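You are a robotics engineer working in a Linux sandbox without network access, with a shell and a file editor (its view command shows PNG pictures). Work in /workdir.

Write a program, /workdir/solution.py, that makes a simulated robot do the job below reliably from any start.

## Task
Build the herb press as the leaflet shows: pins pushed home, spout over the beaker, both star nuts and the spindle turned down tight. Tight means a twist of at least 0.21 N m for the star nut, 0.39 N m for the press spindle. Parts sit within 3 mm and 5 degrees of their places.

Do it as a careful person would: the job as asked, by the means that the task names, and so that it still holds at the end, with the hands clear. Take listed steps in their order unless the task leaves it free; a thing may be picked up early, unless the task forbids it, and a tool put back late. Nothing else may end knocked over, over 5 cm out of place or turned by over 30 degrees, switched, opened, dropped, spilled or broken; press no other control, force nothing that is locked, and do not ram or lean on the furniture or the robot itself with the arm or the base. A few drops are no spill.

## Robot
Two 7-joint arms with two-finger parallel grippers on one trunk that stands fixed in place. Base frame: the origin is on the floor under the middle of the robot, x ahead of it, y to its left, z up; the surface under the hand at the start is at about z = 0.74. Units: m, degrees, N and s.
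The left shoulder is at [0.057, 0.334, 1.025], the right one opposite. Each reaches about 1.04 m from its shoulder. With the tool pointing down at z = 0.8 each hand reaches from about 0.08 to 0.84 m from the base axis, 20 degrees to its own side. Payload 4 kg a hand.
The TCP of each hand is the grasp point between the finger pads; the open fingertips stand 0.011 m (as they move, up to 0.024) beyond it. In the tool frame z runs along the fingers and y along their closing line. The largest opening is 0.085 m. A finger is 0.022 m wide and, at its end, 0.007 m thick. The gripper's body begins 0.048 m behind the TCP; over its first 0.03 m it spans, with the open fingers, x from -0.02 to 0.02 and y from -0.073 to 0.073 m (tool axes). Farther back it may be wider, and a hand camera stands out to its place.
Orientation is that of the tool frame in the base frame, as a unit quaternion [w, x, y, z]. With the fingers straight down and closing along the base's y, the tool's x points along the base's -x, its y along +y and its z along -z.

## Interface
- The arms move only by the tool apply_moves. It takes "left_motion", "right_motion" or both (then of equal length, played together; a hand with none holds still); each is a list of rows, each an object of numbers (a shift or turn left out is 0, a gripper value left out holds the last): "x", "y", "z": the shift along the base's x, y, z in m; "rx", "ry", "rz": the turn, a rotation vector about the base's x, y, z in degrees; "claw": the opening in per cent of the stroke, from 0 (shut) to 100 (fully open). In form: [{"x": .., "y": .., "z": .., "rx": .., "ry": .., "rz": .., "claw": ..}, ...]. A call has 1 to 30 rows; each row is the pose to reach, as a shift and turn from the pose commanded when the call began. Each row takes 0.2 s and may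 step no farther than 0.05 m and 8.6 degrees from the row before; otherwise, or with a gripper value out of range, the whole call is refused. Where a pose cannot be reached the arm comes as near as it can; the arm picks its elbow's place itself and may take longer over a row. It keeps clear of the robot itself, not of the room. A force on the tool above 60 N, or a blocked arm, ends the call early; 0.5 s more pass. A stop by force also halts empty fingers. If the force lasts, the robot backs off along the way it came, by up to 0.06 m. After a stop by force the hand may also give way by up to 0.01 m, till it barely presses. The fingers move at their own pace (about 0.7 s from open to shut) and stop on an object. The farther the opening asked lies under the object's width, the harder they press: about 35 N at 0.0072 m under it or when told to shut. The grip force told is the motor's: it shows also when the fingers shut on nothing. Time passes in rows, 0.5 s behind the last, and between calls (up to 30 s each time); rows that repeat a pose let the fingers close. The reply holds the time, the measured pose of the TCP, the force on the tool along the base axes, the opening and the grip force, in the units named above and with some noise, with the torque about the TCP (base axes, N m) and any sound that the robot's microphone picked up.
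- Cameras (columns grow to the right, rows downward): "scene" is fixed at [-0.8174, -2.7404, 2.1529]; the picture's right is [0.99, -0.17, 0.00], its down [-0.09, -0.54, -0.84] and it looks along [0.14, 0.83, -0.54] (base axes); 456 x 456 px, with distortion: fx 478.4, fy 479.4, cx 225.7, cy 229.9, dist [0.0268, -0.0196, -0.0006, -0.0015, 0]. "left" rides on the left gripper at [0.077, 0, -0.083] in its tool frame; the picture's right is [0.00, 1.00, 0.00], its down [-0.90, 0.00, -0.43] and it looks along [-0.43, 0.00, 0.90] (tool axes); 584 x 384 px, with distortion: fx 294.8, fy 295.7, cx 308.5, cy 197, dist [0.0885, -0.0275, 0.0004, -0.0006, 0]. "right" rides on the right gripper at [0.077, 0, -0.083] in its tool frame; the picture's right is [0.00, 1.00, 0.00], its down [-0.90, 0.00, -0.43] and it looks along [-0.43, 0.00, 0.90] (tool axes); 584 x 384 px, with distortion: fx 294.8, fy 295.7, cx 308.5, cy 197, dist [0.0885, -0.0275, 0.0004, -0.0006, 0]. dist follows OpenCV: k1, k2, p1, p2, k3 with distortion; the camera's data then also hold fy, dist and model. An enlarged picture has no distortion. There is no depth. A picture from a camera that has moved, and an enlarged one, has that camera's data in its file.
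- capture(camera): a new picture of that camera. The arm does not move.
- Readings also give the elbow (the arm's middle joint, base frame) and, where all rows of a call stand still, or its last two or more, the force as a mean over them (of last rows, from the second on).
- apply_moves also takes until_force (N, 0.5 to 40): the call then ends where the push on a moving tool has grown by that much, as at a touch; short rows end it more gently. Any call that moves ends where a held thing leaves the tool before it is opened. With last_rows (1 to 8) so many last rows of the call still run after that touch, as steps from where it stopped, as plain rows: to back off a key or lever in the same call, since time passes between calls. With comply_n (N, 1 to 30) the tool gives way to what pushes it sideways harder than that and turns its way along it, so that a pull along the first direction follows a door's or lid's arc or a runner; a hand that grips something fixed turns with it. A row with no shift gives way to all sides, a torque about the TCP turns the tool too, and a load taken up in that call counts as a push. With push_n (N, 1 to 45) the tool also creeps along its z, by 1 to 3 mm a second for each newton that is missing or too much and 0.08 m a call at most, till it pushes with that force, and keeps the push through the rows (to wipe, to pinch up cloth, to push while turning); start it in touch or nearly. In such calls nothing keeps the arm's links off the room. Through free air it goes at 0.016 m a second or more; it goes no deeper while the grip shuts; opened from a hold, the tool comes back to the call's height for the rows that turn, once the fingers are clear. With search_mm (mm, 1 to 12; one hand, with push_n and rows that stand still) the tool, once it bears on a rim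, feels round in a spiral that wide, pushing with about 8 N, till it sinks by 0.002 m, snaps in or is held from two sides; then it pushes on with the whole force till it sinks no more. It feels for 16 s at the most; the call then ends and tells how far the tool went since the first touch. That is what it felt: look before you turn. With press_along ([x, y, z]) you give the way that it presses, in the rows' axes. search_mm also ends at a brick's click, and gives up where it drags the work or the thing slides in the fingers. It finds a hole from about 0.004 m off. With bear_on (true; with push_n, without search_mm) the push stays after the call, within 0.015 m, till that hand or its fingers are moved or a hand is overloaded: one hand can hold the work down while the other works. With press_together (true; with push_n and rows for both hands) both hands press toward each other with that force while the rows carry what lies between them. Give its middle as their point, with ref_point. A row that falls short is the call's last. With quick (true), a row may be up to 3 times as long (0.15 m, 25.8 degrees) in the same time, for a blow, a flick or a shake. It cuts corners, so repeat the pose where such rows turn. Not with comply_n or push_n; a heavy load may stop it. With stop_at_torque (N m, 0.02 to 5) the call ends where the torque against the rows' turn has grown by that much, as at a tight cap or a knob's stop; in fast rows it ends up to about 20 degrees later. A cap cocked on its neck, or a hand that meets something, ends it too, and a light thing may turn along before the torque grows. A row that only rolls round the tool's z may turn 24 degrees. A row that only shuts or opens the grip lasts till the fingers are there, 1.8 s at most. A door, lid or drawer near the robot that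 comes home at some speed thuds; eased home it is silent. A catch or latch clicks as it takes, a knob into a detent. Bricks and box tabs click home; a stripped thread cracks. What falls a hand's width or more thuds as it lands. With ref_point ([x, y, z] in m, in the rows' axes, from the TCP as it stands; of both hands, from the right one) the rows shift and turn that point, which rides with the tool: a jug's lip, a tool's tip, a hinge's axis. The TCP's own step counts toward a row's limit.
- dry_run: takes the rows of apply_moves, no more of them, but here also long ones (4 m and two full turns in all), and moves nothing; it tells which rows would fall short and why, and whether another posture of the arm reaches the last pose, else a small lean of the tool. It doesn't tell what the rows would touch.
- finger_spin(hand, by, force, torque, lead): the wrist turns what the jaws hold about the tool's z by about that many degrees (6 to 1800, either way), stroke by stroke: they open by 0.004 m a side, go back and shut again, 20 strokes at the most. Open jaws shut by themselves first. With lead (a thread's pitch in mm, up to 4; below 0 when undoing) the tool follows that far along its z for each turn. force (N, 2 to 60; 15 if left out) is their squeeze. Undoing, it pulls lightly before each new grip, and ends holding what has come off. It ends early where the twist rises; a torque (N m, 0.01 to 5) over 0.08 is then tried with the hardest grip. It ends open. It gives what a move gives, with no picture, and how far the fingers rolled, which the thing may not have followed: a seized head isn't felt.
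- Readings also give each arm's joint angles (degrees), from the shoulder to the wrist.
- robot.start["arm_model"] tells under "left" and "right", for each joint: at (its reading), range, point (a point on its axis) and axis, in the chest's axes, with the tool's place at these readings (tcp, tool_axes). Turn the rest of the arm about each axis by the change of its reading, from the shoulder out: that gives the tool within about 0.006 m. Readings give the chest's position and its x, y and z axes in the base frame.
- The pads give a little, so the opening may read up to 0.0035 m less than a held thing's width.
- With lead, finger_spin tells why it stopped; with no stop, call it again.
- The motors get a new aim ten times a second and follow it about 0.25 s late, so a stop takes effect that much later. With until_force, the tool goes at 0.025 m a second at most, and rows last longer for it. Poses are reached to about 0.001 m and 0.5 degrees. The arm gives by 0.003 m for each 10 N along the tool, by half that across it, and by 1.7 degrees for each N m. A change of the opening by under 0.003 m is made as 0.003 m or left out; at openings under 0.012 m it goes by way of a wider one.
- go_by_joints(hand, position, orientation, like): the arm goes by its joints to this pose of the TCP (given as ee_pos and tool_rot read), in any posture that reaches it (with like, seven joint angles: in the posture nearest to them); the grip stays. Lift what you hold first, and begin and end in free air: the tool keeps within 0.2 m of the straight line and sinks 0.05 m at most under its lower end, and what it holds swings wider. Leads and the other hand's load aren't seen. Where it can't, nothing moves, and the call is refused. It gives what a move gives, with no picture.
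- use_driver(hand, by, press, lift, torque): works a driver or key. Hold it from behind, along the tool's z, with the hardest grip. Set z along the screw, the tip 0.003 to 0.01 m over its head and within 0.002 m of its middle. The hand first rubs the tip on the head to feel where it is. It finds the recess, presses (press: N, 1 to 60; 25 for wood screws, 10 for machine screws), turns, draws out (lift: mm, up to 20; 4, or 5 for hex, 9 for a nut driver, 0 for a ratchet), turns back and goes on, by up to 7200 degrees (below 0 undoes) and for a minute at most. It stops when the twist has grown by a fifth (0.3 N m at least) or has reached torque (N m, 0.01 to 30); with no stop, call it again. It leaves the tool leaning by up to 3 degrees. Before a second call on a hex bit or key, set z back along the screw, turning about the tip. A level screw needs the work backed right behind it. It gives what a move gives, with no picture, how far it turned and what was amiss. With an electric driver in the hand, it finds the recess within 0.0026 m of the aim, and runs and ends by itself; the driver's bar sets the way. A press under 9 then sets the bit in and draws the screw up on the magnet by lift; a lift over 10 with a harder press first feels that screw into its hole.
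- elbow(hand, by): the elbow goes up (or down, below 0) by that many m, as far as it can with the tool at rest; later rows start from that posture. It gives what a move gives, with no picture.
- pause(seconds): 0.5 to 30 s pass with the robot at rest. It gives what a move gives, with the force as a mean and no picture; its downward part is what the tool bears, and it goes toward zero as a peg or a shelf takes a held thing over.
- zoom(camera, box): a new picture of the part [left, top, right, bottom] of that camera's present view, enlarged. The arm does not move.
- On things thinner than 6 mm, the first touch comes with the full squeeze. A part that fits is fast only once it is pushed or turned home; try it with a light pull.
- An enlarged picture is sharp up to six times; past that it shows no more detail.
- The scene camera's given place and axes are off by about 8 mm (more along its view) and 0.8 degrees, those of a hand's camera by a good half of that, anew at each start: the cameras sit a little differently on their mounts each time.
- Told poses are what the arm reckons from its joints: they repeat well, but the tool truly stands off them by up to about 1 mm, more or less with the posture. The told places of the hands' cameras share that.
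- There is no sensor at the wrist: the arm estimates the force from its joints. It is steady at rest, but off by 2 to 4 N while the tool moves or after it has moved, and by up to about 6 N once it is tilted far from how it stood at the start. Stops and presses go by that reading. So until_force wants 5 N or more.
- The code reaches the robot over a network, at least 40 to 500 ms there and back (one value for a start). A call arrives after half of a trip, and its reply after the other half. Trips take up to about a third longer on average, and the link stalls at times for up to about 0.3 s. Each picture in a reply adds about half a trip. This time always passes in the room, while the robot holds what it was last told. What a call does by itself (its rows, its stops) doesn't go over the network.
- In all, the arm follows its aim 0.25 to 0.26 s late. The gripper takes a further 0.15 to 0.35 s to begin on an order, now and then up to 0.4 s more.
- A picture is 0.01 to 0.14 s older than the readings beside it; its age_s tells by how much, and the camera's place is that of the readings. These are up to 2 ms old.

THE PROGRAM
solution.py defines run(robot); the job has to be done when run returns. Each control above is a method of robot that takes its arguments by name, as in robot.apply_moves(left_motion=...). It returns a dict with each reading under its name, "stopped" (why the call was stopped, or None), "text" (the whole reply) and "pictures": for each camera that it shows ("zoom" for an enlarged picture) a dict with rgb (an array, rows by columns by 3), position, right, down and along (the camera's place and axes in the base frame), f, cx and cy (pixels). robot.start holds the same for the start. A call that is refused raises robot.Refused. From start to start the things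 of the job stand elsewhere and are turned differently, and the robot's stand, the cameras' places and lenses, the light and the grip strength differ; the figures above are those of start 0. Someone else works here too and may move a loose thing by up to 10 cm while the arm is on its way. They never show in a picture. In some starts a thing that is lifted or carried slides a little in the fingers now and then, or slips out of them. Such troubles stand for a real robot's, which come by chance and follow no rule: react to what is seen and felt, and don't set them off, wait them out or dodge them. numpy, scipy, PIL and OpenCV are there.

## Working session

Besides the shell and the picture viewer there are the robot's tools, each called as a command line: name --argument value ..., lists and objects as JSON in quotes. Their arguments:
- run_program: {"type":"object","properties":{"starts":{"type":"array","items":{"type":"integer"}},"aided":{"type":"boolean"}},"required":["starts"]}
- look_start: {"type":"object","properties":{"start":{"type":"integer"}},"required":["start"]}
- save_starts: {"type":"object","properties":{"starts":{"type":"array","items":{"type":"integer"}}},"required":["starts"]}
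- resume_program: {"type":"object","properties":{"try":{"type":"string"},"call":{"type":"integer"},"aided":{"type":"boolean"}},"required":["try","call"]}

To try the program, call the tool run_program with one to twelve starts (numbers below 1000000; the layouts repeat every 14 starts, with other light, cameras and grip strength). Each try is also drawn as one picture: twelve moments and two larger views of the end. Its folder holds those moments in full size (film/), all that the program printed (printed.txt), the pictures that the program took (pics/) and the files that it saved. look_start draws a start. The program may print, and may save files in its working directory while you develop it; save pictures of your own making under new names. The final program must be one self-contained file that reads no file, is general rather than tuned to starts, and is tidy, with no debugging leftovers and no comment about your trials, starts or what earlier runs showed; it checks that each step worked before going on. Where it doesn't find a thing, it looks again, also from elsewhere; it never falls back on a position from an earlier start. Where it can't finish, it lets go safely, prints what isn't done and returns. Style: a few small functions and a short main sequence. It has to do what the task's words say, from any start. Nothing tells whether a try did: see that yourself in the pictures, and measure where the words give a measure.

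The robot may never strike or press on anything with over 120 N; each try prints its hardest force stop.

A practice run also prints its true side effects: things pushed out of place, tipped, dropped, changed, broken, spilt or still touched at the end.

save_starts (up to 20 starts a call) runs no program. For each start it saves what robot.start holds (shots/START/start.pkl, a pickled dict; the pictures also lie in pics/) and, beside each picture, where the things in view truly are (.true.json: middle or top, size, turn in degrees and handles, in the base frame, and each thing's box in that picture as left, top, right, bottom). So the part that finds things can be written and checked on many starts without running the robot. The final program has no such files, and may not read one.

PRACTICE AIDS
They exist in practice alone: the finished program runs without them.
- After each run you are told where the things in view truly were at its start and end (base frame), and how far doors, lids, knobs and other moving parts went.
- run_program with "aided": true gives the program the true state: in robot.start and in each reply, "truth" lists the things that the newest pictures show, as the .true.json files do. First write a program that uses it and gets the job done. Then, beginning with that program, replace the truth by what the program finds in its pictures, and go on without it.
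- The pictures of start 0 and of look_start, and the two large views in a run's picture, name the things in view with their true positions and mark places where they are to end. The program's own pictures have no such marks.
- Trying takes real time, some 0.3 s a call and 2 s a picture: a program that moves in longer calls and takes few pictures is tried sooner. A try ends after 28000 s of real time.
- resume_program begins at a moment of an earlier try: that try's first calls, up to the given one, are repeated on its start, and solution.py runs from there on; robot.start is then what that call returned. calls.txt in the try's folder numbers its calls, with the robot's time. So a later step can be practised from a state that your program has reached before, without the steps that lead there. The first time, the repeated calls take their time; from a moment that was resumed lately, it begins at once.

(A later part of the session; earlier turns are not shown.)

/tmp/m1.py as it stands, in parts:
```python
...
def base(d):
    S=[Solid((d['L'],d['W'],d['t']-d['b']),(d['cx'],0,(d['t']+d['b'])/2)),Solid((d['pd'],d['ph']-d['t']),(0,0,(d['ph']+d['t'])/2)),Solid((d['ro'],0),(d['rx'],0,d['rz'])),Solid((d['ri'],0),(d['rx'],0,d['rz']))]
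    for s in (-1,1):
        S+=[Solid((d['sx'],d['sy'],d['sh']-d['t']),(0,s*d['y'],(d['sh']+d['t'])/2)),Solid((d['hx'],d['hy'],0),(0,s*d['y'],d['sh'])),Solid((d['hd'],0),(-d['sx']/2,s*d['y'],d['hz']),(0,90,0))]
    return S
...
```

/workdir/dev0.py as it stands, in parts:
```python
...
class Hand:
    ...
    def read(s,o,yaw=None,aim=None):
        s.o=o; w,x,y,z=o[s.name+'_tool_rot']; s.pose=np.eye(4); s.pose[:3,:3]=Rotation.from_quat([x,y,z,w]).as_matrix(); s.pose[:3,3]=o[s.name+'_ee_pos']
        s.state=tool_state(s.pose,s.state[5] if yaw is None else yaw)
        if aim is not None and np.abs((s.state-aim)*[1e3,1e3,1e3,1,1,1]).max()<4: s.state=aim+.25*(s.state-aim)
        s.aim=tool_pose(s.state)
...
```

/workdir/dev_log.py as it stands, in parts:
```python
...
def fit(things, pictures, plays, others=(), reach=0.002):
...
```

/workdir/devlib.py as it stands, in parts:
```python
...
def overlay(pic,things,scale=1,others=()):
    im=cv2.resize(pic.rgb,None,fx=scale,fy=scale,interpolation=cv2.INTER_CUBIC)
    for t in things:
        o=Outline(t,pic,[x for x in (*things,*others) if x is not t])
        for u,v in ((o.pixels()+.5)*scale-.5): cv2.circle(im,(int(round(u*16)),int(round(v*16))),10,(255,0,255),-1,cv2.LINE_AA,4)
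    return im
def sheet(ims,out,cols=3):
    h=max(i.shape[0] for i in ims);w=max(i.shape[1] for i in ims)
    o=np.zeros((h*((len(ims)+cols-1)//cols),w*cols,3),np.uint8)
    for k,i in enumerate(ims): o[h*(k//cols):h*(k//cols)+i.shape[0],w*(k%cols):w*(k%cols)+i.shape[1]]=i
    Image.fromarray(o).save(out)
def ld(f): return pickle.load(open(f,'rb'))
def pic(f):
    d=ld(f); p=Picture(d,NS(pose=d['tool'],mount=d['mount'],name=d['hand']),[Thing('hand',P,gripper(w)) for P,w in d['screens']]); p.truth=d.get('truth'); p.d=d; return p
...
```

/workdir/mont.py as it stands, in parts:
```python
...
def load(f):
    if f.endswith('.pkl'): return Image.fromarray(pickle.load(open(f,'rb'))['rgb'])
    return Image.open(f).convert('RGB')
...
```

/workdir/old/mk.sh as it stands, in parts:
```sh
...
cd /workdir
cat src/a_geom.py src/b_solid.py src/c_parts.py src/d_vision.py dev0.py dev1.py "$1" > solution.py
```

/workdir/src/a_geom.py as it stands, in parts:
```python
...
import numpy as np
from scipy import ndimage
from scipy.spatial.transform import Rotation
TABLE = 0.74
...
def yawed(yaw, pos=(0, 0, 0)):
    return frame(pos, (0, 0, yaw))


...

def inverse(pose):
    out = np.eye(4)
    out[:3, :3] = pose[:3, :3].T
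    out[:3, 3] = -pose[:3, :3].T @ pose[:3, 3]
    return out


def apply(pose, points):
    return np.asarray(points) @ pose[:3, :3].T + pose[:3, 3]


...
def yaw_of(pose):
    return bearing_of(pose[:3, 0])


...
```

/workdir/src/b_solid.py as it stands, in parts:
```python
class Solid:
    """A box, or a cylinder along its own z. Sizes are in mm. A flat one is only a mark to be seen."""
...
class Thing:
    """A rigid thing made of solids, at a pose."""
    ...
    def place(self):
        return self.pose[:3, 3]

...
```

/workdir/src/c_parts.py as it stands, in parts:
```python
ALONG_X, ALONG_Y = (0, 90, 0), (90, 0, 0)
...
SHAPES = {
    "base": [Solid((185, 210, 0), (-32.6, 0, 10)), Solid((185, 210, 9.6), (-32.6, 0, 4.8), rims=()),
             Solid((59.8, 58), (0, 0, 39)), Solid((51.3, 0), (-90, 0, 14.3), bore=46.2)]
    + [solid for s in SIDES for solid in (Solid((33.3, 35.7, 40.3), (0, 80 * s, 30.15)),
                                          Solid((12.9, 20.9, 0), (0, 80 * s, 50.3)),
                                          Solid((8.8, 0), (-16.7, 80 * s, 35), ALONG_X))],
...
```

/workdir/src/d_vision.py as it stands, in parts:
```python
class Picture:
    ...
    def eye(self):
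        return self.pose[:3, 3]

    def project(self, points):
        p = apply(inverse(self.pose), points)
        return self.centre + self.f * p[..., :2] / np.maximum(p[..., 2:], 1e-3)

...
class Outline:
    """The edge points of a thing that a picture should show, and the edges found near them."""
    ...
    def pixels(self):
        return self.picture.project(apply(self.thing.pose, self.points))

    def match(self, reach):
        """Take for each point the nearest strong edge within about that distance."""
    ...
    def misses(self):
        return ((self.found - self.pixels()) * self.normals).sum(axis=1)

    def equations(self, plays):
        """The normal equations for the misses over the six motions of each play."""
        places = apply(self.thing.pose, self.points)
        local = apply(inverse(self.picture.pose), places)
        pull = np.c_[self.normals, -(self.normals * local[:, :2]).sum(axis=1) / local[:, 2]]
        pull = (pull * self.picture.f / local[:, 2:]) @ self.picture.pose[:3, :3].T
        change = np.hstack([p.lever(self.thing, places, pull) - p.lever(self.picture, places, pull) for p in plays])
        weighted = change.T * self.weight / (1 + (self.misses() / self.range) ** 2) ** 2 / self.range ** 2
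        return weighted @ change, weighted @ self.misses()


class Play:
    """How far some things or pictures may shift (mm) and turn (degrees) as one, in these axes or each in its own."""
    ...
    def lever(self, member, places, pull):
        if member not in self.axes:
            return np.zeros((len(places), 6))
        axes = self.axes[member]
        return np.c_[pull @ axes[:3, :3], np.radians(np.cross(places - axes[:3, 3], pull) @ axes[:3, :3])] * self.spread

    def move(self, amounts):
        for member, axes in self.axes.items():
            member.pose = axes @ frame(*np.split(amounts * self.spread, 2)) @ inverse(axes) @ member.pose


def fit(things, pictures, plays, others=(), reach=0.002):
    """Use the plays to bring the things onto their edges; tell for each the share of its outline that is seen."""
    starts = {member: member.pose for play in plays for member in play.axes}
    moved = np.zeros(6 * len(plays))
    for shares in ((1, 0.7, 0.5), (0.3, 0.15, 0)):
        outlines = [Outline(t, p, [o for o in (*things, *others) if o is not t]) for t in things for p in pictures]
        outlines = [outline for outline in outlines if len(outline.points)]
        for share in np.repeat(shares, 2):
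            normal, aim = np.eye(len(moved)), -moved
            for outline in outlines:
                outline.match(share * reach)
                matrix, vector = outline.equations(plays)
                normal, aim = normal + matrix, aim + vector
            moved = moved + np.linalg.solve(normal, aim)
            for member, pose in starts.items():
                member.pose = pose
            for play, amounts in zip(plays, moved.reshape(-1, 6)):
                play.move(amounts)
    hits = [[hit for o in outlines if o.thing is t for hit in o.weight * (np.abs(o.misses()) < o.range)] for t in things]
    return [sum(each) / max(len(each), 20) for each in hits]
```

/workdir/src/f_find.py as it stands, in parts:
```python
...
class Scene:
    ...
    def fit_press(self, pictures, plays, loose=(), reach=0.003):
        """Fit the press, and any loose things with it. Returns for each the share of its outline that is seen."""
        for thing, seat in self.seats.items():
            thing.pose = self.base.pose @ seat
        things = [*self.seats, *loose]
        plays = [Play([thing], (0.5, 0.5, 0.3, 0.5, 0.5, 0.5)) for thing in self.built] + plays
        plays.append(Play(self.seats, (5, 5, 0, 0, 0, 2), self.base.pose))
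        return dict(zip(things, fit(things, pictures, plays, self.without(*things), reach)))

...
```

```bash
cd /workdir && head -n 75 runs/023_start0/printed.txt | cut -c1-190; cat >> devlib.py <<'E'
def loadfit(run,n):
    f=ld(f'/workdir/runs/{run}/f{n:03d}.pkl'); P=[pic(f'/workdir/runs/{run}/p{k:03d}.pkl') for k,_,_ in f['pics']]
    return f,P
def showfit(run,n,scale=1):
    f,P=loadfit(run,n); T=[Thing(k,p) for k,p in f['after']]; O=[Thing(k,p) for k,p in f['others']]
    for p,(_,b,a) in zip(P,f['pics']): p.pose=a
    return [overlay(p,T,scale,O) for p in P]
def refit(run,n,**kw):
    f,P=loadfit(run,n); T=[Thing(k,p) for k,p in f['before']]; O=[Thing(k,p) for k,p in f['others']]
    for p,(_,b,a) in zip(P,f['pics']): p.pose=b
    plays=[]
    for spread,members in f['plays']:
        pl=Play([],[0]*6); pl.spread=spread; pl.axes={(T if w=='t' else P)[i]:ax for (w,i),ax in members}; plays.append(pl)
    return T,P,plays,O,f
E
cat > sf.py <<'E'
exec(open('/workdir/devlib.py').read())
import os
run=[d for d in sorted(os.listdir('/workdir/runs')) if d.startswith(sys.argv[1])][0]
a=sys.argv[2:]; sc=1
if a[0]=='-s': sc=float(a[1]); a=a[2:]
ims=[]
for n in map(int,a):
    ims+=showfit(run,n,sc) if os.path.exists(f'/workdir/runs/{run}/f{n:03d}.pkl') else [cv2.resize(ld(f'/workdir/runs/{run}/p{n:03d}.pkl')['rgb'],None,fx=sc,fy=sc)]
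sheet(ims,'/workdir/v/a.png',2 if len(ims)<=4 and sc>=1 else 3 if len(ims)<=6 else 4)
E
python3 sf.py 023 88 92
```

```text
[c57 t116 p15] mounts [array([ 83.06,  -2.12, -85.81, -19.92, -20.01,  88.72]), array([ 75.04,   0.11, -83.16, -20.  , -19.81,  87.77])] dict_values([np.float32(0.8811593)])
[c57 t116 p15] found 14s base(597,99) leaflet(849,11) rest(665,424) cradle(462,-305) pan(607,-120) basket(610,-251) crossbar(373,133) upright(661,454) upright(652,508) spindle(540,406) plate
[c57 t116 p15] PLAN upright left w 12 [661.47 454.03] [ -0.  -0. 283.] [ 0.  0. 90.] cost 7.2 cpu 5.8
[c66 t153 p16]  confirm 0.88 [ 0.3  0.4  0.   0.   0.  -2.1] w31.6
[c69 t158 p17]  confirm 0.86 [ 0.1  0.1  0.   0.   0.  -1.4] w31.6
[c73 t165 p18]  confirm 0.93 [ 0.8 -0.6  0.   0.   0.   2.5] w12.0
[c82 t183 p20]  observe 0.89 base 0.94 [-0.1  0.1 -0.6  1.1 -0.  -1.3] base [597.16 100.02] -0.09
[c87 t189 p22]  observe 0.91 base 0.93 [ 0.1  0.5  0.2 -0.3 -0.1 -0.7] base [597.01 100.1 ] -0.18
[c89 t196 p22] stop {'until_force': 7} stopped in row 5 (le
[c89 t196 p22]  insert True [-0.  -0.1  2.3 -0.2 -0.1 -0.3] F [ 0.3  0.5 -1.4]
[c96 t205 p24]  observe 0.90 base 0.91 [ 0.1  0.2 -2.5  0.3  0.1 -0.3] base [596.61  99.8 ] -0.24
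[c96 t205 p24] SEATED upright [  0.2   0.2  -0.1  -0.1   0.1 179.5] cpu 7
[c96 t205 p24] PLAN upright left w 20 [652.9  508.27] [  2. -12. 191.] [  0. -12. 180.] cost 7.1 cpu 1.4
[c101 t217 p25]  confirm 0.77 [-0.4 -0.4  0.   0.   0.  -2. ] w39.6
[c104 t222 p26]  confirm 0.86 [ 0.2  0.3  0.   0.   0.  -0.4] w39.6
[c108 t229 p27]  confirm 0.86 [ 0.1 -0.3  0.   0.   0.  -0.3] w20.0
[c116 t244 p29]  observe 0.89 base 0.84 [ 1.1  0.7 -0.1  0.4 -0.3 -0.7] base [597.64  99.62] -0.18
[c121 t250 p31]  observe 0.95 base 0.84 [-0.2 -0.2  0.4 -0.   0.1 -0.1] base [597.35  99.81] -0.15
[c123 t258 p31] stop {'until_force': 7} stopped in row 6 (le
[c123 t258 p31]  insert True [ 0.3 -0.3  1.6 -0.2  0.1 -0. ] F [ 0.5  0.5 -1.2]
[c130 t268 p33]  observe 0.90 base 0.84 [-0.3  0.2 -2.2  0.  -0.1 -0.3] base [597.24  99.91] -0.2
[c130 t268 p33] SEATED upright [ 0.2 -0.3 -0.1 -0.1 -0.1 -0.2] cpu 3
[c130 t268 p33] PLAN pin right w 18 [ 471.28 -278.35] [ -5. -14. -19.] [  0. -15.  -0.] cost 8.4 cpu 2.6
[c140 t297 p34]  confirm 0.82 [ 0.   0.8 -1.9  0.3  0.   0. ] w38.0
[c143 t302 p35]  confirm 0.85 [ 0.  -0.3 -0.4 -0.1  0.  -0. ] w38.0
[c147 t309 p36]  confirm 0.79 [ 0.   0.2 -0.1 -0.6  0.  -0. ] w17.6
[c155 t324 p38]  observe 0.73 base 0.80 [ 1.4 -0.   4.2 -0.1  4.2 -0.1] base [595.18  99.47] -0.01
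[c160 t331 p40]  observe 0.79 base 0.77 [-0.1 -0.3 -0.4 -0.1  0.2 -0.1] base [595.08  99.66] 0.06
[c163 t341 p40] push {'push_n': 15} time: 341.2
[c163 t341 p40]  insert True [-0.5  1.2  0.2  0.1  0.9  0.5] F [-15.2  -3.8   3.4]
[c170 t351 p42]  observe 0.91 base 0.81 [-1.8 -0.5 -3.4  0.1  0.2  0. ] base [598.03  99.97] -0.07
[c170 t351 p42] SEATED pin [-1.3  0.3 -0.1  0.2  1.2  0.4] cpu 4
[c170 t351 p42] PLAN pin right w 18 [ 453.78 -330.99] [   0.    0. -199.] [  30.   -0. -180.] cost 6.9 cpu 1.1
[c176 t368 p43]  confirm 0.86 [ 0.   0.7  0.2 -0.1  0.  -0. ] w38.4
[c179 t373 p44]  confirm 0.84 [ 0.  -0.  -0.2 -0.   0.  -0. ] w38.4
[c183 t380 p45]  confirm 0.72 [ 0.  -0.   0.  -0.4  0.  -0. ] w17.6
[c191 t393 p47]  observe 0.90 base 0.87 [-0.3  0.2  0.7  0.5 -0.5  0. ] base [597.17 100.34] -0.11
[c196 t399 p49]  observe 0.92 base 0.84 [-1.   0.  -1.6  0.1  2.7  0.1] base [597.43 100.07] -0.07
[c201 t405 p51]  observe 0.90 base 0.85 [-0.1 -0.  -0.3 -0.  -0.1 -0. ] base [597.01 100.22] -0.02
[c204 t415 p51] push {'push_n': 15} time: 415.3
[c204 t415 p51]  insert True [ 0.1  0.4 -0.   0.1  0.5  0. ] F [-15.6  -3.5   3.1]
[c211 t425 p53]  observe 0.88 base 0.88 [-0.6 -0.3 -0.1 -0.2 -0.3  0.2] base [597.37 101.04] -0.18
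[c211 t425 p53] SEATED pin [ -0.3  -0.5   0.1   0.2   0.2 -29.8] cpu 3
[c211 t425 p53] PLAN beaker left w 42.8 [414.69 -12.3 ] [ -0.   0. 210.] [  0.   0. 135.] cost 3.6 cpu 6.1
[c220 t453 p54]  confirm 0.72 [-0.5  0.4  0.   0.   0.  -4.3] w62.8
[c223 t458 p55]  confirm 0.71 [-0.   0.1  0.   0.   0.  -1.7] w62.8
[c227 t466 p56]  confirm 0.61 [-0.3  0.5  0.   0.   0.   0. ] w41.6
[c235 t478 p58]  observe 0.76 base 0.79 [ 0.  -0.8  1.3  0.5 -0.5  0. ] base [597.59  98.97] -0.24
[c240 t484 p60]  observe 0.74 base 0.79 [ 0.3  0.   0.3  0.1 -0.2  0.1] base [597.59  99.44] -0.16
[c241 t488 p60] stop {'until_force': 7} stopped in row 8 (le
[c241 t488 p60]  insert True [-0.5 -0.2  1.9 -0.3  0.2 -0.2] F [-0.5 -0.4  1.7]
[c248 t497 p62]  observe 0.73 base 0.84 [ 0.1  0.6 -0.8  0.4 -0.2  4.8] base [597.05  99.57] -0.17
[c248 t497 p62] SEATED beaker [ 0.  -0.3  1.3  0.1  0.1 64.6] cpu 8
[c248 t497 p62] PLAN pan right w 4 [ 607.17 -120.85] [ -0.  -0. -68.] [  0.   0. -60.] cost 4.6 cpu 2.8
[c259 t525 p63]  confirm 0.53 [2.  0.5 0.  0.  0.  0.9] w24.4
[c262 t531 p64]  confirm 0.59 [0.3 0.  0.  0.  0.  0.1] w24.4
[c266 t538 p65]  confirm 0.63 [-0.3 -0.7  0.   0.   0.  -0.7] w3.6
[c274 t554 p67]  observe 0.62 base 0.86 [ 0.1 -0.4  0.7 -0.3 -0.3 -0.2] base [597.84 100.3 ] 0.21
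[c279 t560 p69]  observe 0.63 base 0.89 [-0.2  0.1  0.4  0.2  0.2  0. ] base [597.89  99.86] 0.1
[c280 t564 p69]  insert True [-0.3  0.7  0.2  0.3 -0.2  0. ] F [-1.2  0.6  2.6]
[c287 t574 p71]  observe 0.76 base 0.89 [-0.5 -0.4  1.2 -0.4 -0.3 -0.7] base [597.63  99.99] 0.08
[c287 t574 p71] SEATED pan [-0.5  0.1  1.2 -0.1 -0.4 -0.7] cpu 6
[c287 t574 p71] PLAN basket right w 75.6 [ 610.55 -251.02] [   1.  -12. -176.] [   8.   -9. -135.] cost 5.7 cpu 2.5
[c292 t590 p72]  confirm 0.64 [-0.4  0.9  0.   0.   0.   0.1] w85.2
[c295 t595 p73]  confirm 0.68 [-0.  -0.1  0.   0.   0.  -0.4] w85.2
[c299 t602 p74]  confirm 0.71 [-0.2 -0.   0.   0.   0.   1.3] w75.6
[c307 t622 p76]  observe 0.90 base 0.89 [ 0.1 -0.8  1.   0.   0.  -0. ] base [597.67  99.83] 0.09
[c312 t628 p78]  observe 0.93 base 0.92 [ 0.2  0.1  0.4  0.1 -0.1  0. ] base [597.77  99.78] 0.1
[c313 t632 p78] stop {'until_force': 7} stopped in row 9 (ri
[c313 t632 p78]  insert True [ 0.2 -0.  -0.7  0.2 -0.1  0.1] F [-0.1  0.6 -0.7]
[c320 t641 p80]  observe 0.90 base 0.92 [-0.5 -0.   0.4  0.1  0.5  1.9] base [597.6  99.7] 0.15
[c320 t641 p80] SEATED basket [-0.5  0.6 -0.3  0.3  0.4  2. ] cpu 7
[c320 t641 p80] PLAN plate right w 24 [ 436.26 -143.94] [  -5.  -11. -205.] [   8.   -9. -135.] cost 5.6 cpu 2.5
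[c325 t655 p81]  confirm 0.91 [  0.6  -0.7   0.    0.    0.  -13.6] w44.4
[c328 t660 p82]  confirm 0.84 [ -0.   -0.2   0.    0.    0.  -10.2] w44.4
```

View /workdir/v/a.png

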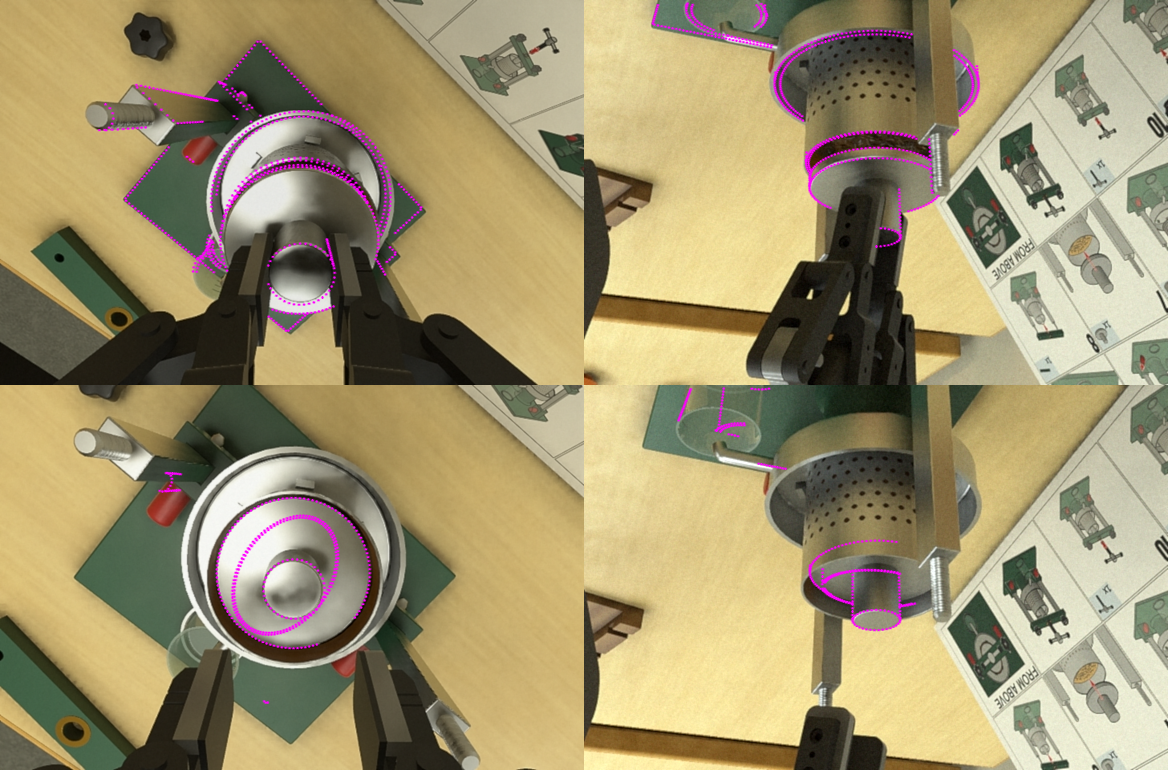

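```bash
cd /workdir && python3 - <<'E'
import pickle,numpy as np
for n in (19,57,84,88,92):
    f=pickle.load(open(f'runs/023_start0/f{n:03d}.pkl','rb')); R=f['after'][0][1][:3,:3]; print(n,np.abs(R@R.T-np.eye(3)).max())
E
python3 sf.py 023 39 48
```

```text
19 2.7344793096517606e-13
57 4.938263766796069e-07
84 0.009674615132831077
88 0.08377010452528089
92 0.5442623066351864
```

View /workdir/v/a.png

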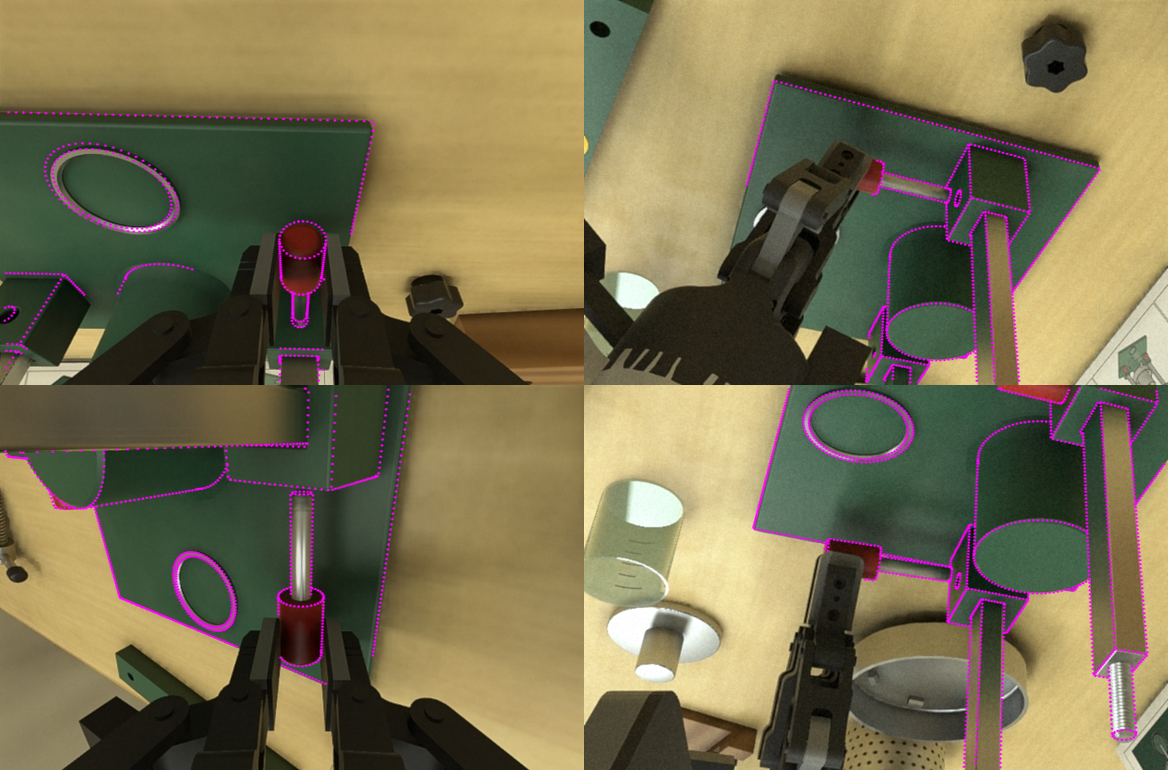

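```bash
cd /workdir && python3 - <<'E'
p='src/a_geom.py'; s=open(p).read()
a=s.index("def inverse"); b=s.index("def apply")
s=s[:a]+s[b:]
s=s.replace("from scipy import ndimage","from numpy.linalg import inv as inverse\nfrom scipy import ndimage")
open(p,'w').write(s)
p='src/f_find.py'; s=open(p).read()
s=s.replace('''        for thing, seat in self.seats.items():
            thing.pose = self.base.pose @ seat
''','''        level = yawed(yaw_of(self.base.pose), (*self.base.place[:2], TABLE))
        for thing, seat in self.seats.items():
            thing.pose = level @ seat
''')
open(p,'w').write(s)
E
cat > /tmp/e1.py <<'E'
exec(open('/workdir/devlib.py').read())
np.set_printoptions(precision=1)
run='023_start0'
orig=list(SHAPES['base'])
variants={'orig':orig,'full':[Solid((185,210,10),(-32.6,0,5))]+orig[2:]}
for n in (19,21,23,28,30,32,37,39,41,46,48,50,52,57,59,61,66,68,70,75,77):
    print(n,end=' ')
    for name,v in variants.items():
        SHAPES['base']=v
        T,P,plays,O,f=refit(run,n); b=[p.pose for p in P]
        s=fit(T,P,plays,O,f['reach']); err=b[0]@inverse(P[0].pose); B=err@T[0].pose; B2=b[1]@inverse(P[1].pose)@T[0].pose
        rel=inverse(T[0].pose)@T[-1].pose
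        print('|',name,'%.2f'%s[0],(B[:3,3]-[.5975,.1,.74])*1e3,(B2[:3,3]-[.5975,.1,.74])*1e3,rel[:3,3]*1e3,end=' ')
    print()
E
python3 /tmp/e1.py
```

```text
19 | orig 0.94 [-0.3  0.   0. ] [-0.2  0.4  0.5] [ 0.1 79.9 67.1] | full 0.96 [-0.4 -0.   0.1] [-0.   0.8  0.2] [ 0.1 79.9 67.1] 
21 | orig 0.93 [-0.5  0.1 -0. ] [0.1 1.  0.3] [-0.2 79.6 55.5] | full 0.96 [-0.5  0.   0. ] [0.2 1.4 0. ] [-0.3 79.6 55.5] 
23 | orig 0.91 [-0.9 -0.2 -0.1] [0.2 1.2 0.3] [ 0.2 80.2  9.9] | full 0.95 [-0.9 -0.3 -0.1] [0.3 1.5 0.1] [ 0.2 80.2 10. ] 
28 | orig 0.84 [ 0.1 -0.4  0.1] [ 0.3  1.6 -0. ] [ -0.3 -79.   67.8] | full 0.91 [ 0.2 -0.4  0.1] [ 0.5  2.3 -0.5] [ -0.2 -79.1  67.7] 
30 | orig 0.84 [-0.1 -0.2  0.3] [0.3 1.5 0.1] [ -0.  -80.1  56.2] | full 0.85 [ 1.4 -0.3  1.8] [ 0.5  2.4 -0.5] [  0.2 -80.2  56.1] 
32 | orig 0.84 [-0.3 -0.1 -0.2] [ 0.3  1.7 -0. ] [  0.2 -80.3   9.9] | full 0.90 [-0.3 -0.1 -0.2] [ 0.5  2.5 -0.5] [  0.3 -80.3  10. ] 
37 | orig 0.80 [-2.3 -0.5  0.9] [-0.4 -1.6 -0. ] [-75.6  80.5  35.4] | full 0.90 [ 1.4 -0.5 -0.2] [-0.3 -1.8 -0.3] [-75.7  80.3  34.4] 
39 | orig 0.77 [-2.4 -0.3  0.9] [-0.3 -1.5 -0. ] [-61.3  80.1  35. ] | full 0.81 [-2.4 -0.4  0.9] [-0.2 -1.8 -0.3] [-61.3  80.1  35.1] 
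41 | orig 0.82 [ 0.5 -0.  -0.1] [-0.5 -1.2  0.3] [-16.6  80.3  33.7] | full 0.90 [ 0.5 -0.  -0.1] [-0.3 -1.7 -0.1] [-16.5  80.3  33.5] 
46 | orig 0.87 [-0.3  0.3  0.3] [ 0.1 -1.   0.4] [-72.9 -80.   34.8] | full 0.86 [-0.5  1.2 -0.2] [ 0.2 -1.4  0.1] [-73.1 -80.4  34.6] 
48 | orig 0.84 [-0.1  0.1  0. ] [-0.5 -0.9  0.6] [-60.5 -79.6  34. ] | full 0.84 [-0.  -0.   0.1] [-0.4 -1.2  0.4] [-60.5 -79.6  34. ] 
50 | orig 0.85 [-0.5  0.2 -0.2] [ 0.1 -0.7  0.6] [-61.3 -80.3  34.9] | full 0.86 [-0.5  0.1 -0.1] [ 0.2 -1.1  0.3] [-61.3 -80.2  35. ] 
52 | orig 0.88 [-0.1  1.  -0.3] [-0.5 -0.7  0.7] [-16.7 -80.5  34.7] | full 0.88 [0.1 0.1 0.2] [-0.4 -1.1  0.4] [-16.7 -80.   35. ] 
57 | orig 0.79 [ 0.1 -1.   0.1] [ 0.3  2.1 -0.7] [-89.5   1.   33.6] | full 0.85 [ 0.1 -1.   0. ] [ 0.5  2.7 -1.1] [-89.6   1.1  33.6] 
59 | orig 0.79 [ 0.1 -0.6  0.1] [ 0.3  2.1 -0.7] [-90.1  -0.   21. ] | full 0.86 [ 0.1 -0.5  0.1] [ 0.5  2.8 -1.2] [-90.2   0.   20.9] 
61 | orig 0.84 [-0.5 -0.4 -0.2] [ 0.3  2.1 -0.5] [-90.   -0.3  11.3] | full 0.90 [-0.4 -0.4 -0.2] [ 0.5  2.9 -1.1] [-90.   -0.2  11.3] 
66 | orig 0.86 [ 0.3  0.3 -0.1] [0.4 0.2 1.4] [-0.8 -1.7 88.5] | full 0.91 [ 0.3  0.3 -0.1] [0.5 0.  1.2] [-0.8 -1.7 88.5] 
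68 | orig 0.89 [ 0.4 -0.1  0.4] [ 0.5 -0.2  1.2] [ 0.4  0.1 75.8] | full 0.93 [ 0.4 -0.2  0.3] [ 0.6 -0.3  1.1] [ 0.4  0.1 75.9] 
70 | orig 0.89 [ 0.1 -0.   0.6] [ 0.5 -0.2  1.3] [-0.5  0.1 61.2] | full 0.93 [ 0.1 -0.   0.6] [ 0.6 -0.4  1.1] [-0.5  0.1 61.2] 
75 | orig 0.89 [ 0.2 -0.2  0.7] [ 0.4 -0.3  1.4] [-0.7  0.6 99. ] | full 0.94 [ 0.2 -0.1  0.7] [ 0.5 -0.3  1.3] [-0.7  0.5 99. ] 
77 | orig 0.92 [ 0.3 -0.3  0.8] [ 0.4 -0.2  1.4] [-0.3  0.7 85.8] | full 0.95 [ 0.3 -0.2  0.8] [ 0.6 -0.3  1.3] [-0.3  0.7 85.8] 
```

```bash
cd /workdir && python3 sf.py 023 63 65 70 73 55
```

```text
(no output)
```

View /workdir/v/a.png

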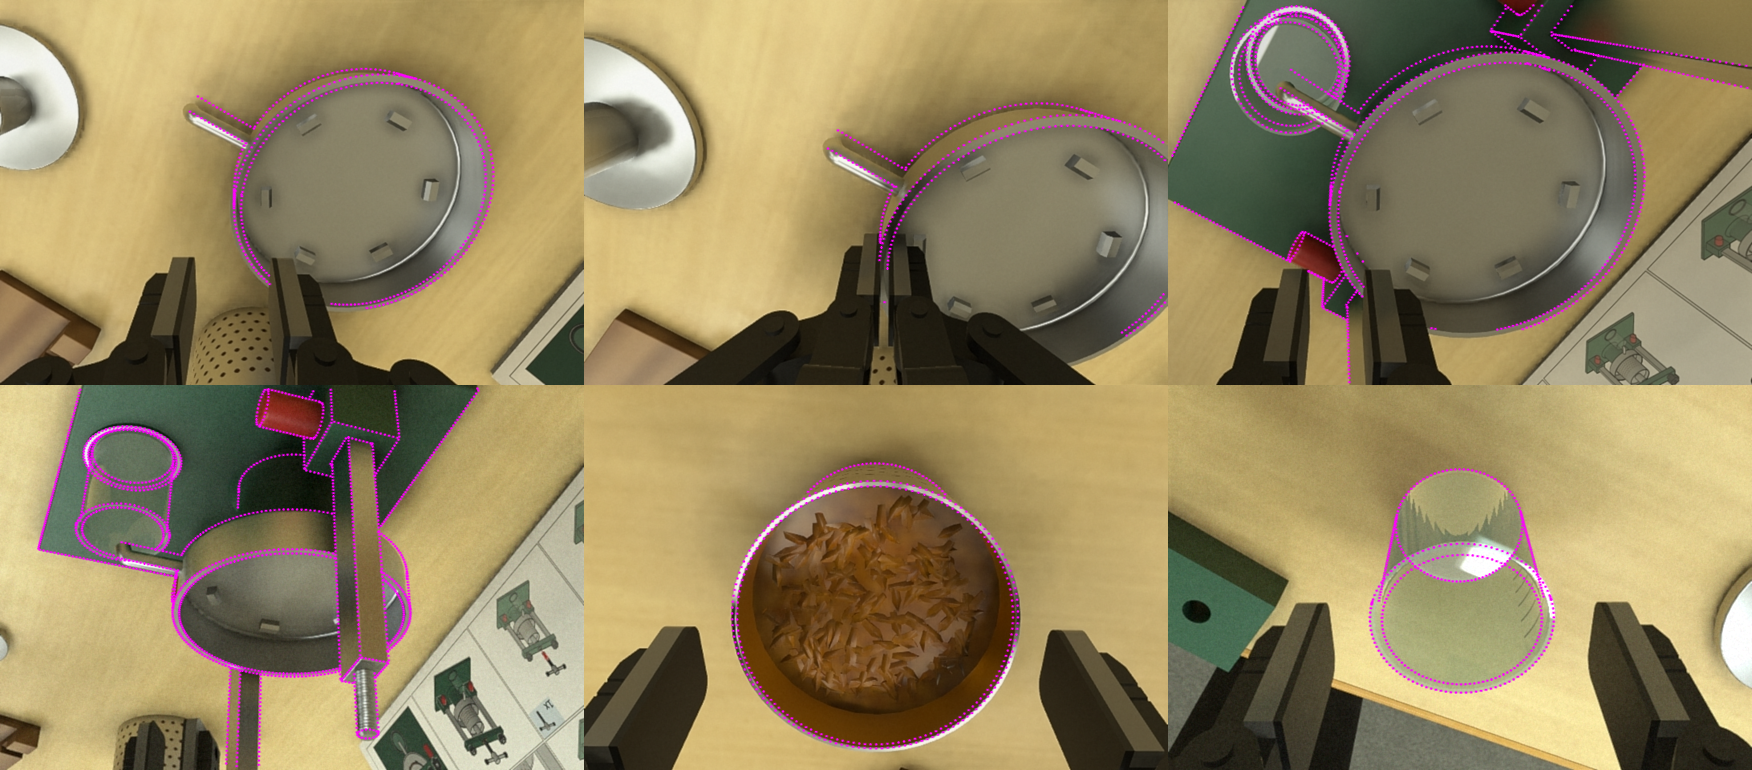

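```bash
cd /workdir && ls old old/* | head -40; python3 - <<'E'
exec(open('/workdir/devlib.py').read())
# top view of the pan on its floor level, from the close pictures
run='023_start0'; ims=[]
for n in (63,64):
    f,P=loadfit(run,n); p=P[0]; pose=yawed(-5,f['after'][0][1][:3,3])
    for z in (.012,.0327):
        g=np.stack(np.meshgrid(np.arange(-.1,.07,.0002),np.arange(.07,-.07,-.0002)),-1); pts=np.dstack([g,np.full(g.shape[:2],z)])
        im=cv2.remap(p.rgb,p.project(apply(pose,pts)).astype(np.float32),None,cv2.INTER_CUBIC)
        for k in range(0,850,50): cv2.line(im,(k,0),(k,8),(255,0,0)); cv2.line(im,(0,k),(8,k),(255,0,0))
        cv2.line(im,(0,350),(850,350),(0,0,255)); cv2.line(im,(500,0),(500,700),(0,0,255))
        ims.append(im)
sheet([ims[2],ims[3]],'v/a.png',2)
E
```

```text
old/dev0.py
old/dev1.py
old/devlib.py
old/mk.sh

old:
dev0.py
dev1.py
devlib.py
mk.sh
src0
src_ctx4

old/src0:
a_geom.py
b_solid.py
c_parts.py
d_vision.py

old/src_ctx4:
a_geom.py
b_solid.py
c_parts.py
d_vision.py
e_arm.py
f_find.py
g_plan.py
```

View /workdir/v/a.png

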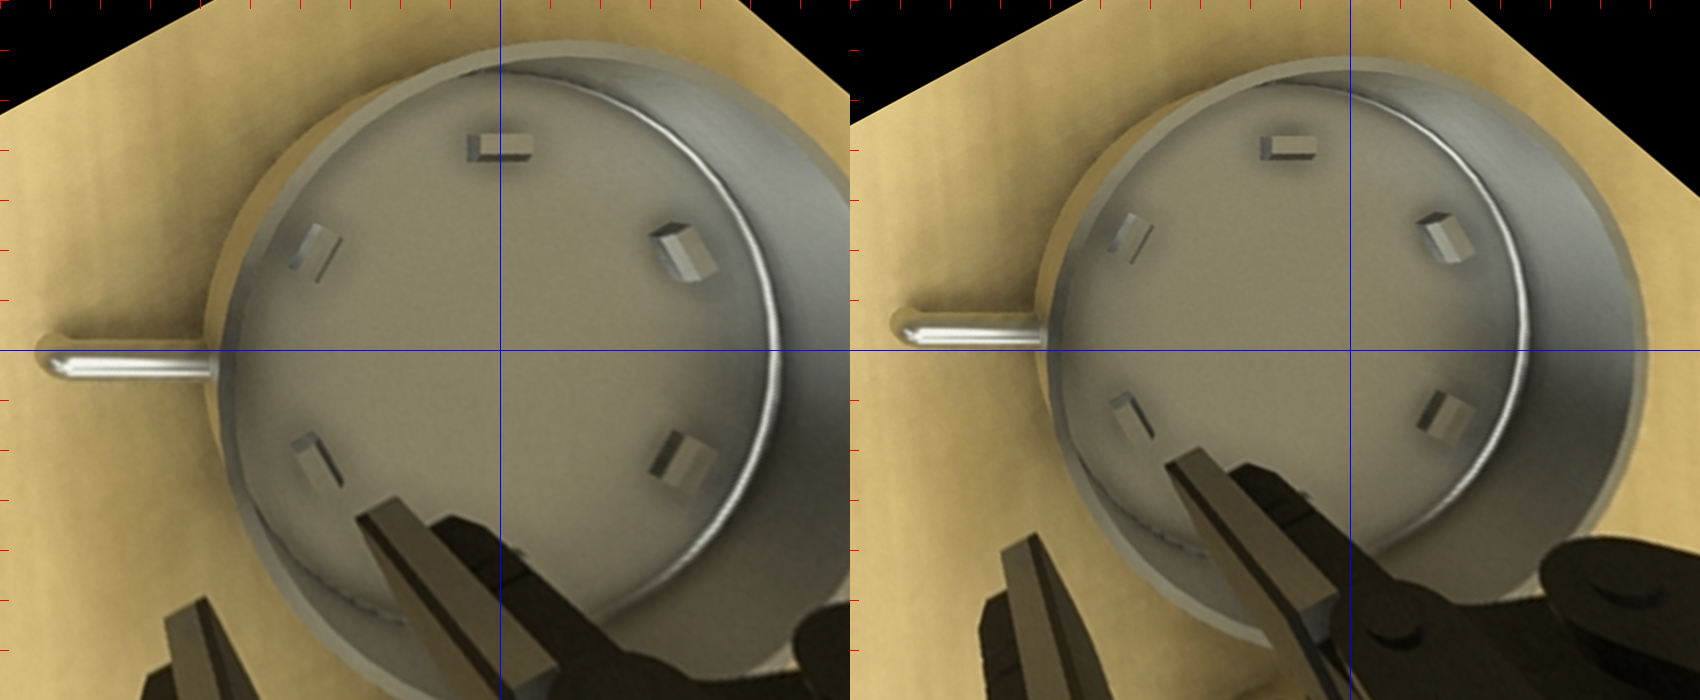

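```bash
cd /workdir && cat >> devlib.py <<'E'
def shapefit(kind,make,x0,cases,rounds=4,prior=1.0,reach=.001,show=True):
    """cases: list of (T,P,plays,O); joint Gauss-Newton over the shape's parameters and all plays"""
    x=np.array(x0,float)
    def put(x):
        S=make(*x)
        for T,*_ in cases:
            for t in T:
                if t.kind==kind: t.solids=S; t.body=[s for s in S if not s.mark]
    for r in range(rounds):
        put(x); N=np.eye(len(x))/prior**2; b=(np.array(x0)-x)/prior**2; sh=[]
        for T,P,plays,O in cases:
            s=fit(T,P,plays,O,[reach]*len(T)); A=[];R=[];W=[]
            for t in T:
                if t.kind==kind: sh.append(s[T.index(t)])
                for p in P:
                    oth=[o for o in (*T,*O) if o is not t]; o=Outline(t,p,oth)
                    if not len(o.points): continue
                    o.match(0); J=np.zeros((len(o.points),len(x)))
                    if t.kind==kind:
                        for k in range(len(x)):
                            o2=Outline(Thing(kind,t.pose,make(*(x+1e-3*np.eye(len(x))[k]))),p,oth)
                            if len(o2.points)==len(o.points): J[:,k]=((o2.pixels()-o.pixels())*o.normals).sum(1)/1e-3
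                    places=apply(t.pose,o.points); local=apply(inverse(p.pose),places)
                    pull=np.c_[o.normals,-(o.normals*local[:,:2]).sum(1)/local[:,2]]; pull=(pull*p.f/local[:,2:])@p.pose[:3,:3].T
                    A.append(np.hstack([J]+[q.lever(t,places,pull)-q.lever(p,places,pull) for q in plays])); R.append(o.misses()); W.append(o.weight/(1+(o.misses()/1.5)**2)**2/2.25)
            A,R,W=np.vstack(A),np.hstack(R),np.hstack(W); H=(A.T*W)@A; g=(A.T*W)@R; n=len(x); C=inverse(H[n:,n:]+np.eye(len(H)-n))
            N+=H[:n,:n]-H[:n,n:]@C@H[n:,:n]; b+=g[:n]-H[:n,n:]@C@g[n:]
        x=x+np.linalg.solve(N,b)
        if show: print(x.round(2),np.round(sh,2))
    put(x); return x
E
python3 - <<'E'
p='/workdir/src/d_vision.py'; s=open(p).read()
a=s.index("def fit(")
s=s[:a]+'''def descend(things, pictures, plays, others, reaches):
    """Use the plays to bring the things onto edges within their reaches. Returns their outlines."""
    starts = {member: member.pose for play in plays for member in play.axes}
    moved = np.zeros(6 * len(plays))
    for shares in ((1, 0.7, 0.5), (0.3, 0.15, 0)):
        outlines = [Outline(t, p, [o for o in (*things, *others) if o is not t]) for t in things for p in pictures]
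        outlines = [outline for outline in outlines if len(outline.points)]
        for share in np.repeat(shares, 2):
            normal, aim = np.eye(len(moved)), -moved
            for outline in outlines:
                outline.match(share * reaches[things.index(outline.thing)])
                matrix, vector = outline.equations(plays)
                normal, aim = normal + matrix, aim + vector
            moved = moved + np.linalg.solve(normal, aim)
            restore(starts)
            for play, amounts in zip(plays, moved.reshape(-1, 6)):
                play.move(amounts)
    return outlines


def restore(poses):
    for member, pose in poses.items():
        member.pose = pose


def fit(things, pictures, plays, others, *tries):
    """Keep the best of several descents. Returns for each thing the share of its outline that is seen."""
    starts, results = {member: member.pose for play in plays for member in play.axes}, []
    for reaches in tries:
        restore(starts)
        outlines = descend(things, pictures, plays, others, reaches)
        hits = [np.hstack([[]] + [o.hits() for o in outlines if o.thing is thing]) for thing in things]
        shares = [each.sum() / max(len(each), 20) for each in hits]
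        results.append((np.sqrt([len(each) for each in hits]) @ shares, shares, {m: m.pose for m in starts}))
    _, shares, poses = max(results, key=lambda result: result[0])
    restore(poses)
    return shares
'''
s=s.replace('''    def equations(self''','''    def hits(self):
        return self.weight * np.exp(-(self.misses() / (1.4 * self.range)) ** 2)

    def equations(self''')
open(p,'w').write(s)
E
cat > /tmp/s1.py <<'E'
exec(open('/workdir/devlib.py').read())
run='023_start0'
SHAPES['base']=[Solid((185,210,10),(-32.6,0,5))]+SHAPES['base'][2:]
cases=[]
for n in (63,64,65,66,68,70):
    f,P=loadfit(run,n); T,P,plays,O,f=refit(run,n)
    for t,(k,p) in zip(T,f['after']): t.pose=p@yawed(2.5) if k=='pan' else p
    for p,(_,b,a) in zip(P,f['pics']): p.pose=a
    cases.append((T,P,plays,O))
def make(D,top,bot,bore,taper,floor,fz,lr,lw,ll,lz,sd,sz,sl):
    return [Solid((D,top-bot),(0,0,(top+bot)/2),bore=bore,taper=taper),Solid((111,11.8),(0,0,5.9),rims=()),Solid((floor,0),(0,0,fz)),
      Solid((sd,sl-58),(-(sl+58)/2,0,sz),ALONG_X,rims=())]+[Solid((lw,ll,lz-12),(lr*np.cos(np.radians(a)),lr*np.sin(np.radians(a)),(lz+12)/2),(0,0,a)) for a in range(30,360,60)]
x=shapefit('pan',make,[119,32.7,9.7,113,0,108,12,40.3,4,10,17,7.8,13.4,90],cases,6)
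sheet([overlay(p,[t for t in c[0] if t.kind=='pan'],1.4,c[0][:-1]) for c in (cases[1],cases[2],cases[5]) for p in c[1]],'/workdir/v/a.png',2)
print([round(yaw_of(c[0][-1].pose),1) for c in cases])
E
python3 /tmp/s1.py
```

```text
[119.08  32.72  10.39 113.4    0.16 108.4   11.99  40.56   3.91  10.02  16.89   7.73  13.39  90.  ] [0.59 0.56 0.55 0.64 0.63 0.69]
[119.18  33.17  10.83 113.56   0.76 108.58  12.43  40.84   4.11  10.03  17.11   7.69  13.74  90.  ] [0.65 0.6  0.57 0.68 0.67 0.72]
[119.18  33.72  11.49 113.57   1.08 108.51  13.07  41.13   4.55  10.05  17.32   7.67  14.16  90.  ] [0.76 0.73 0.65 0.74 0.72 0.78]
[119.19  33.91  11.5  113.57   1.18 108.49  13.33  41.4    5.05  10.09  17.14   7.68  14.3   90.  ] [0.81 0.8  0.75 0.77 0.77 0.8 ]
[119.19  33.95  11.4  113.57   1.3  108.48  13.42  41.47   5.25  10.09  16.96   7.69  14.35  90.  ] [0.83 0.84 0.8  0.8  0.79 0.82]
[119.19  33.96  11.4  113.58   1.03 108.47  13.47  41.47   5.31  10.09  16.86   7.7   14.37  90.  ] [0.84 0.84 0.81 0.81 0.8  0.82]
[np.float64(-4.8), np.float64(-4.8), np.float64(-5.6), np.float64(2.3), np.float64(2.7), np.float64(2.7)]
```

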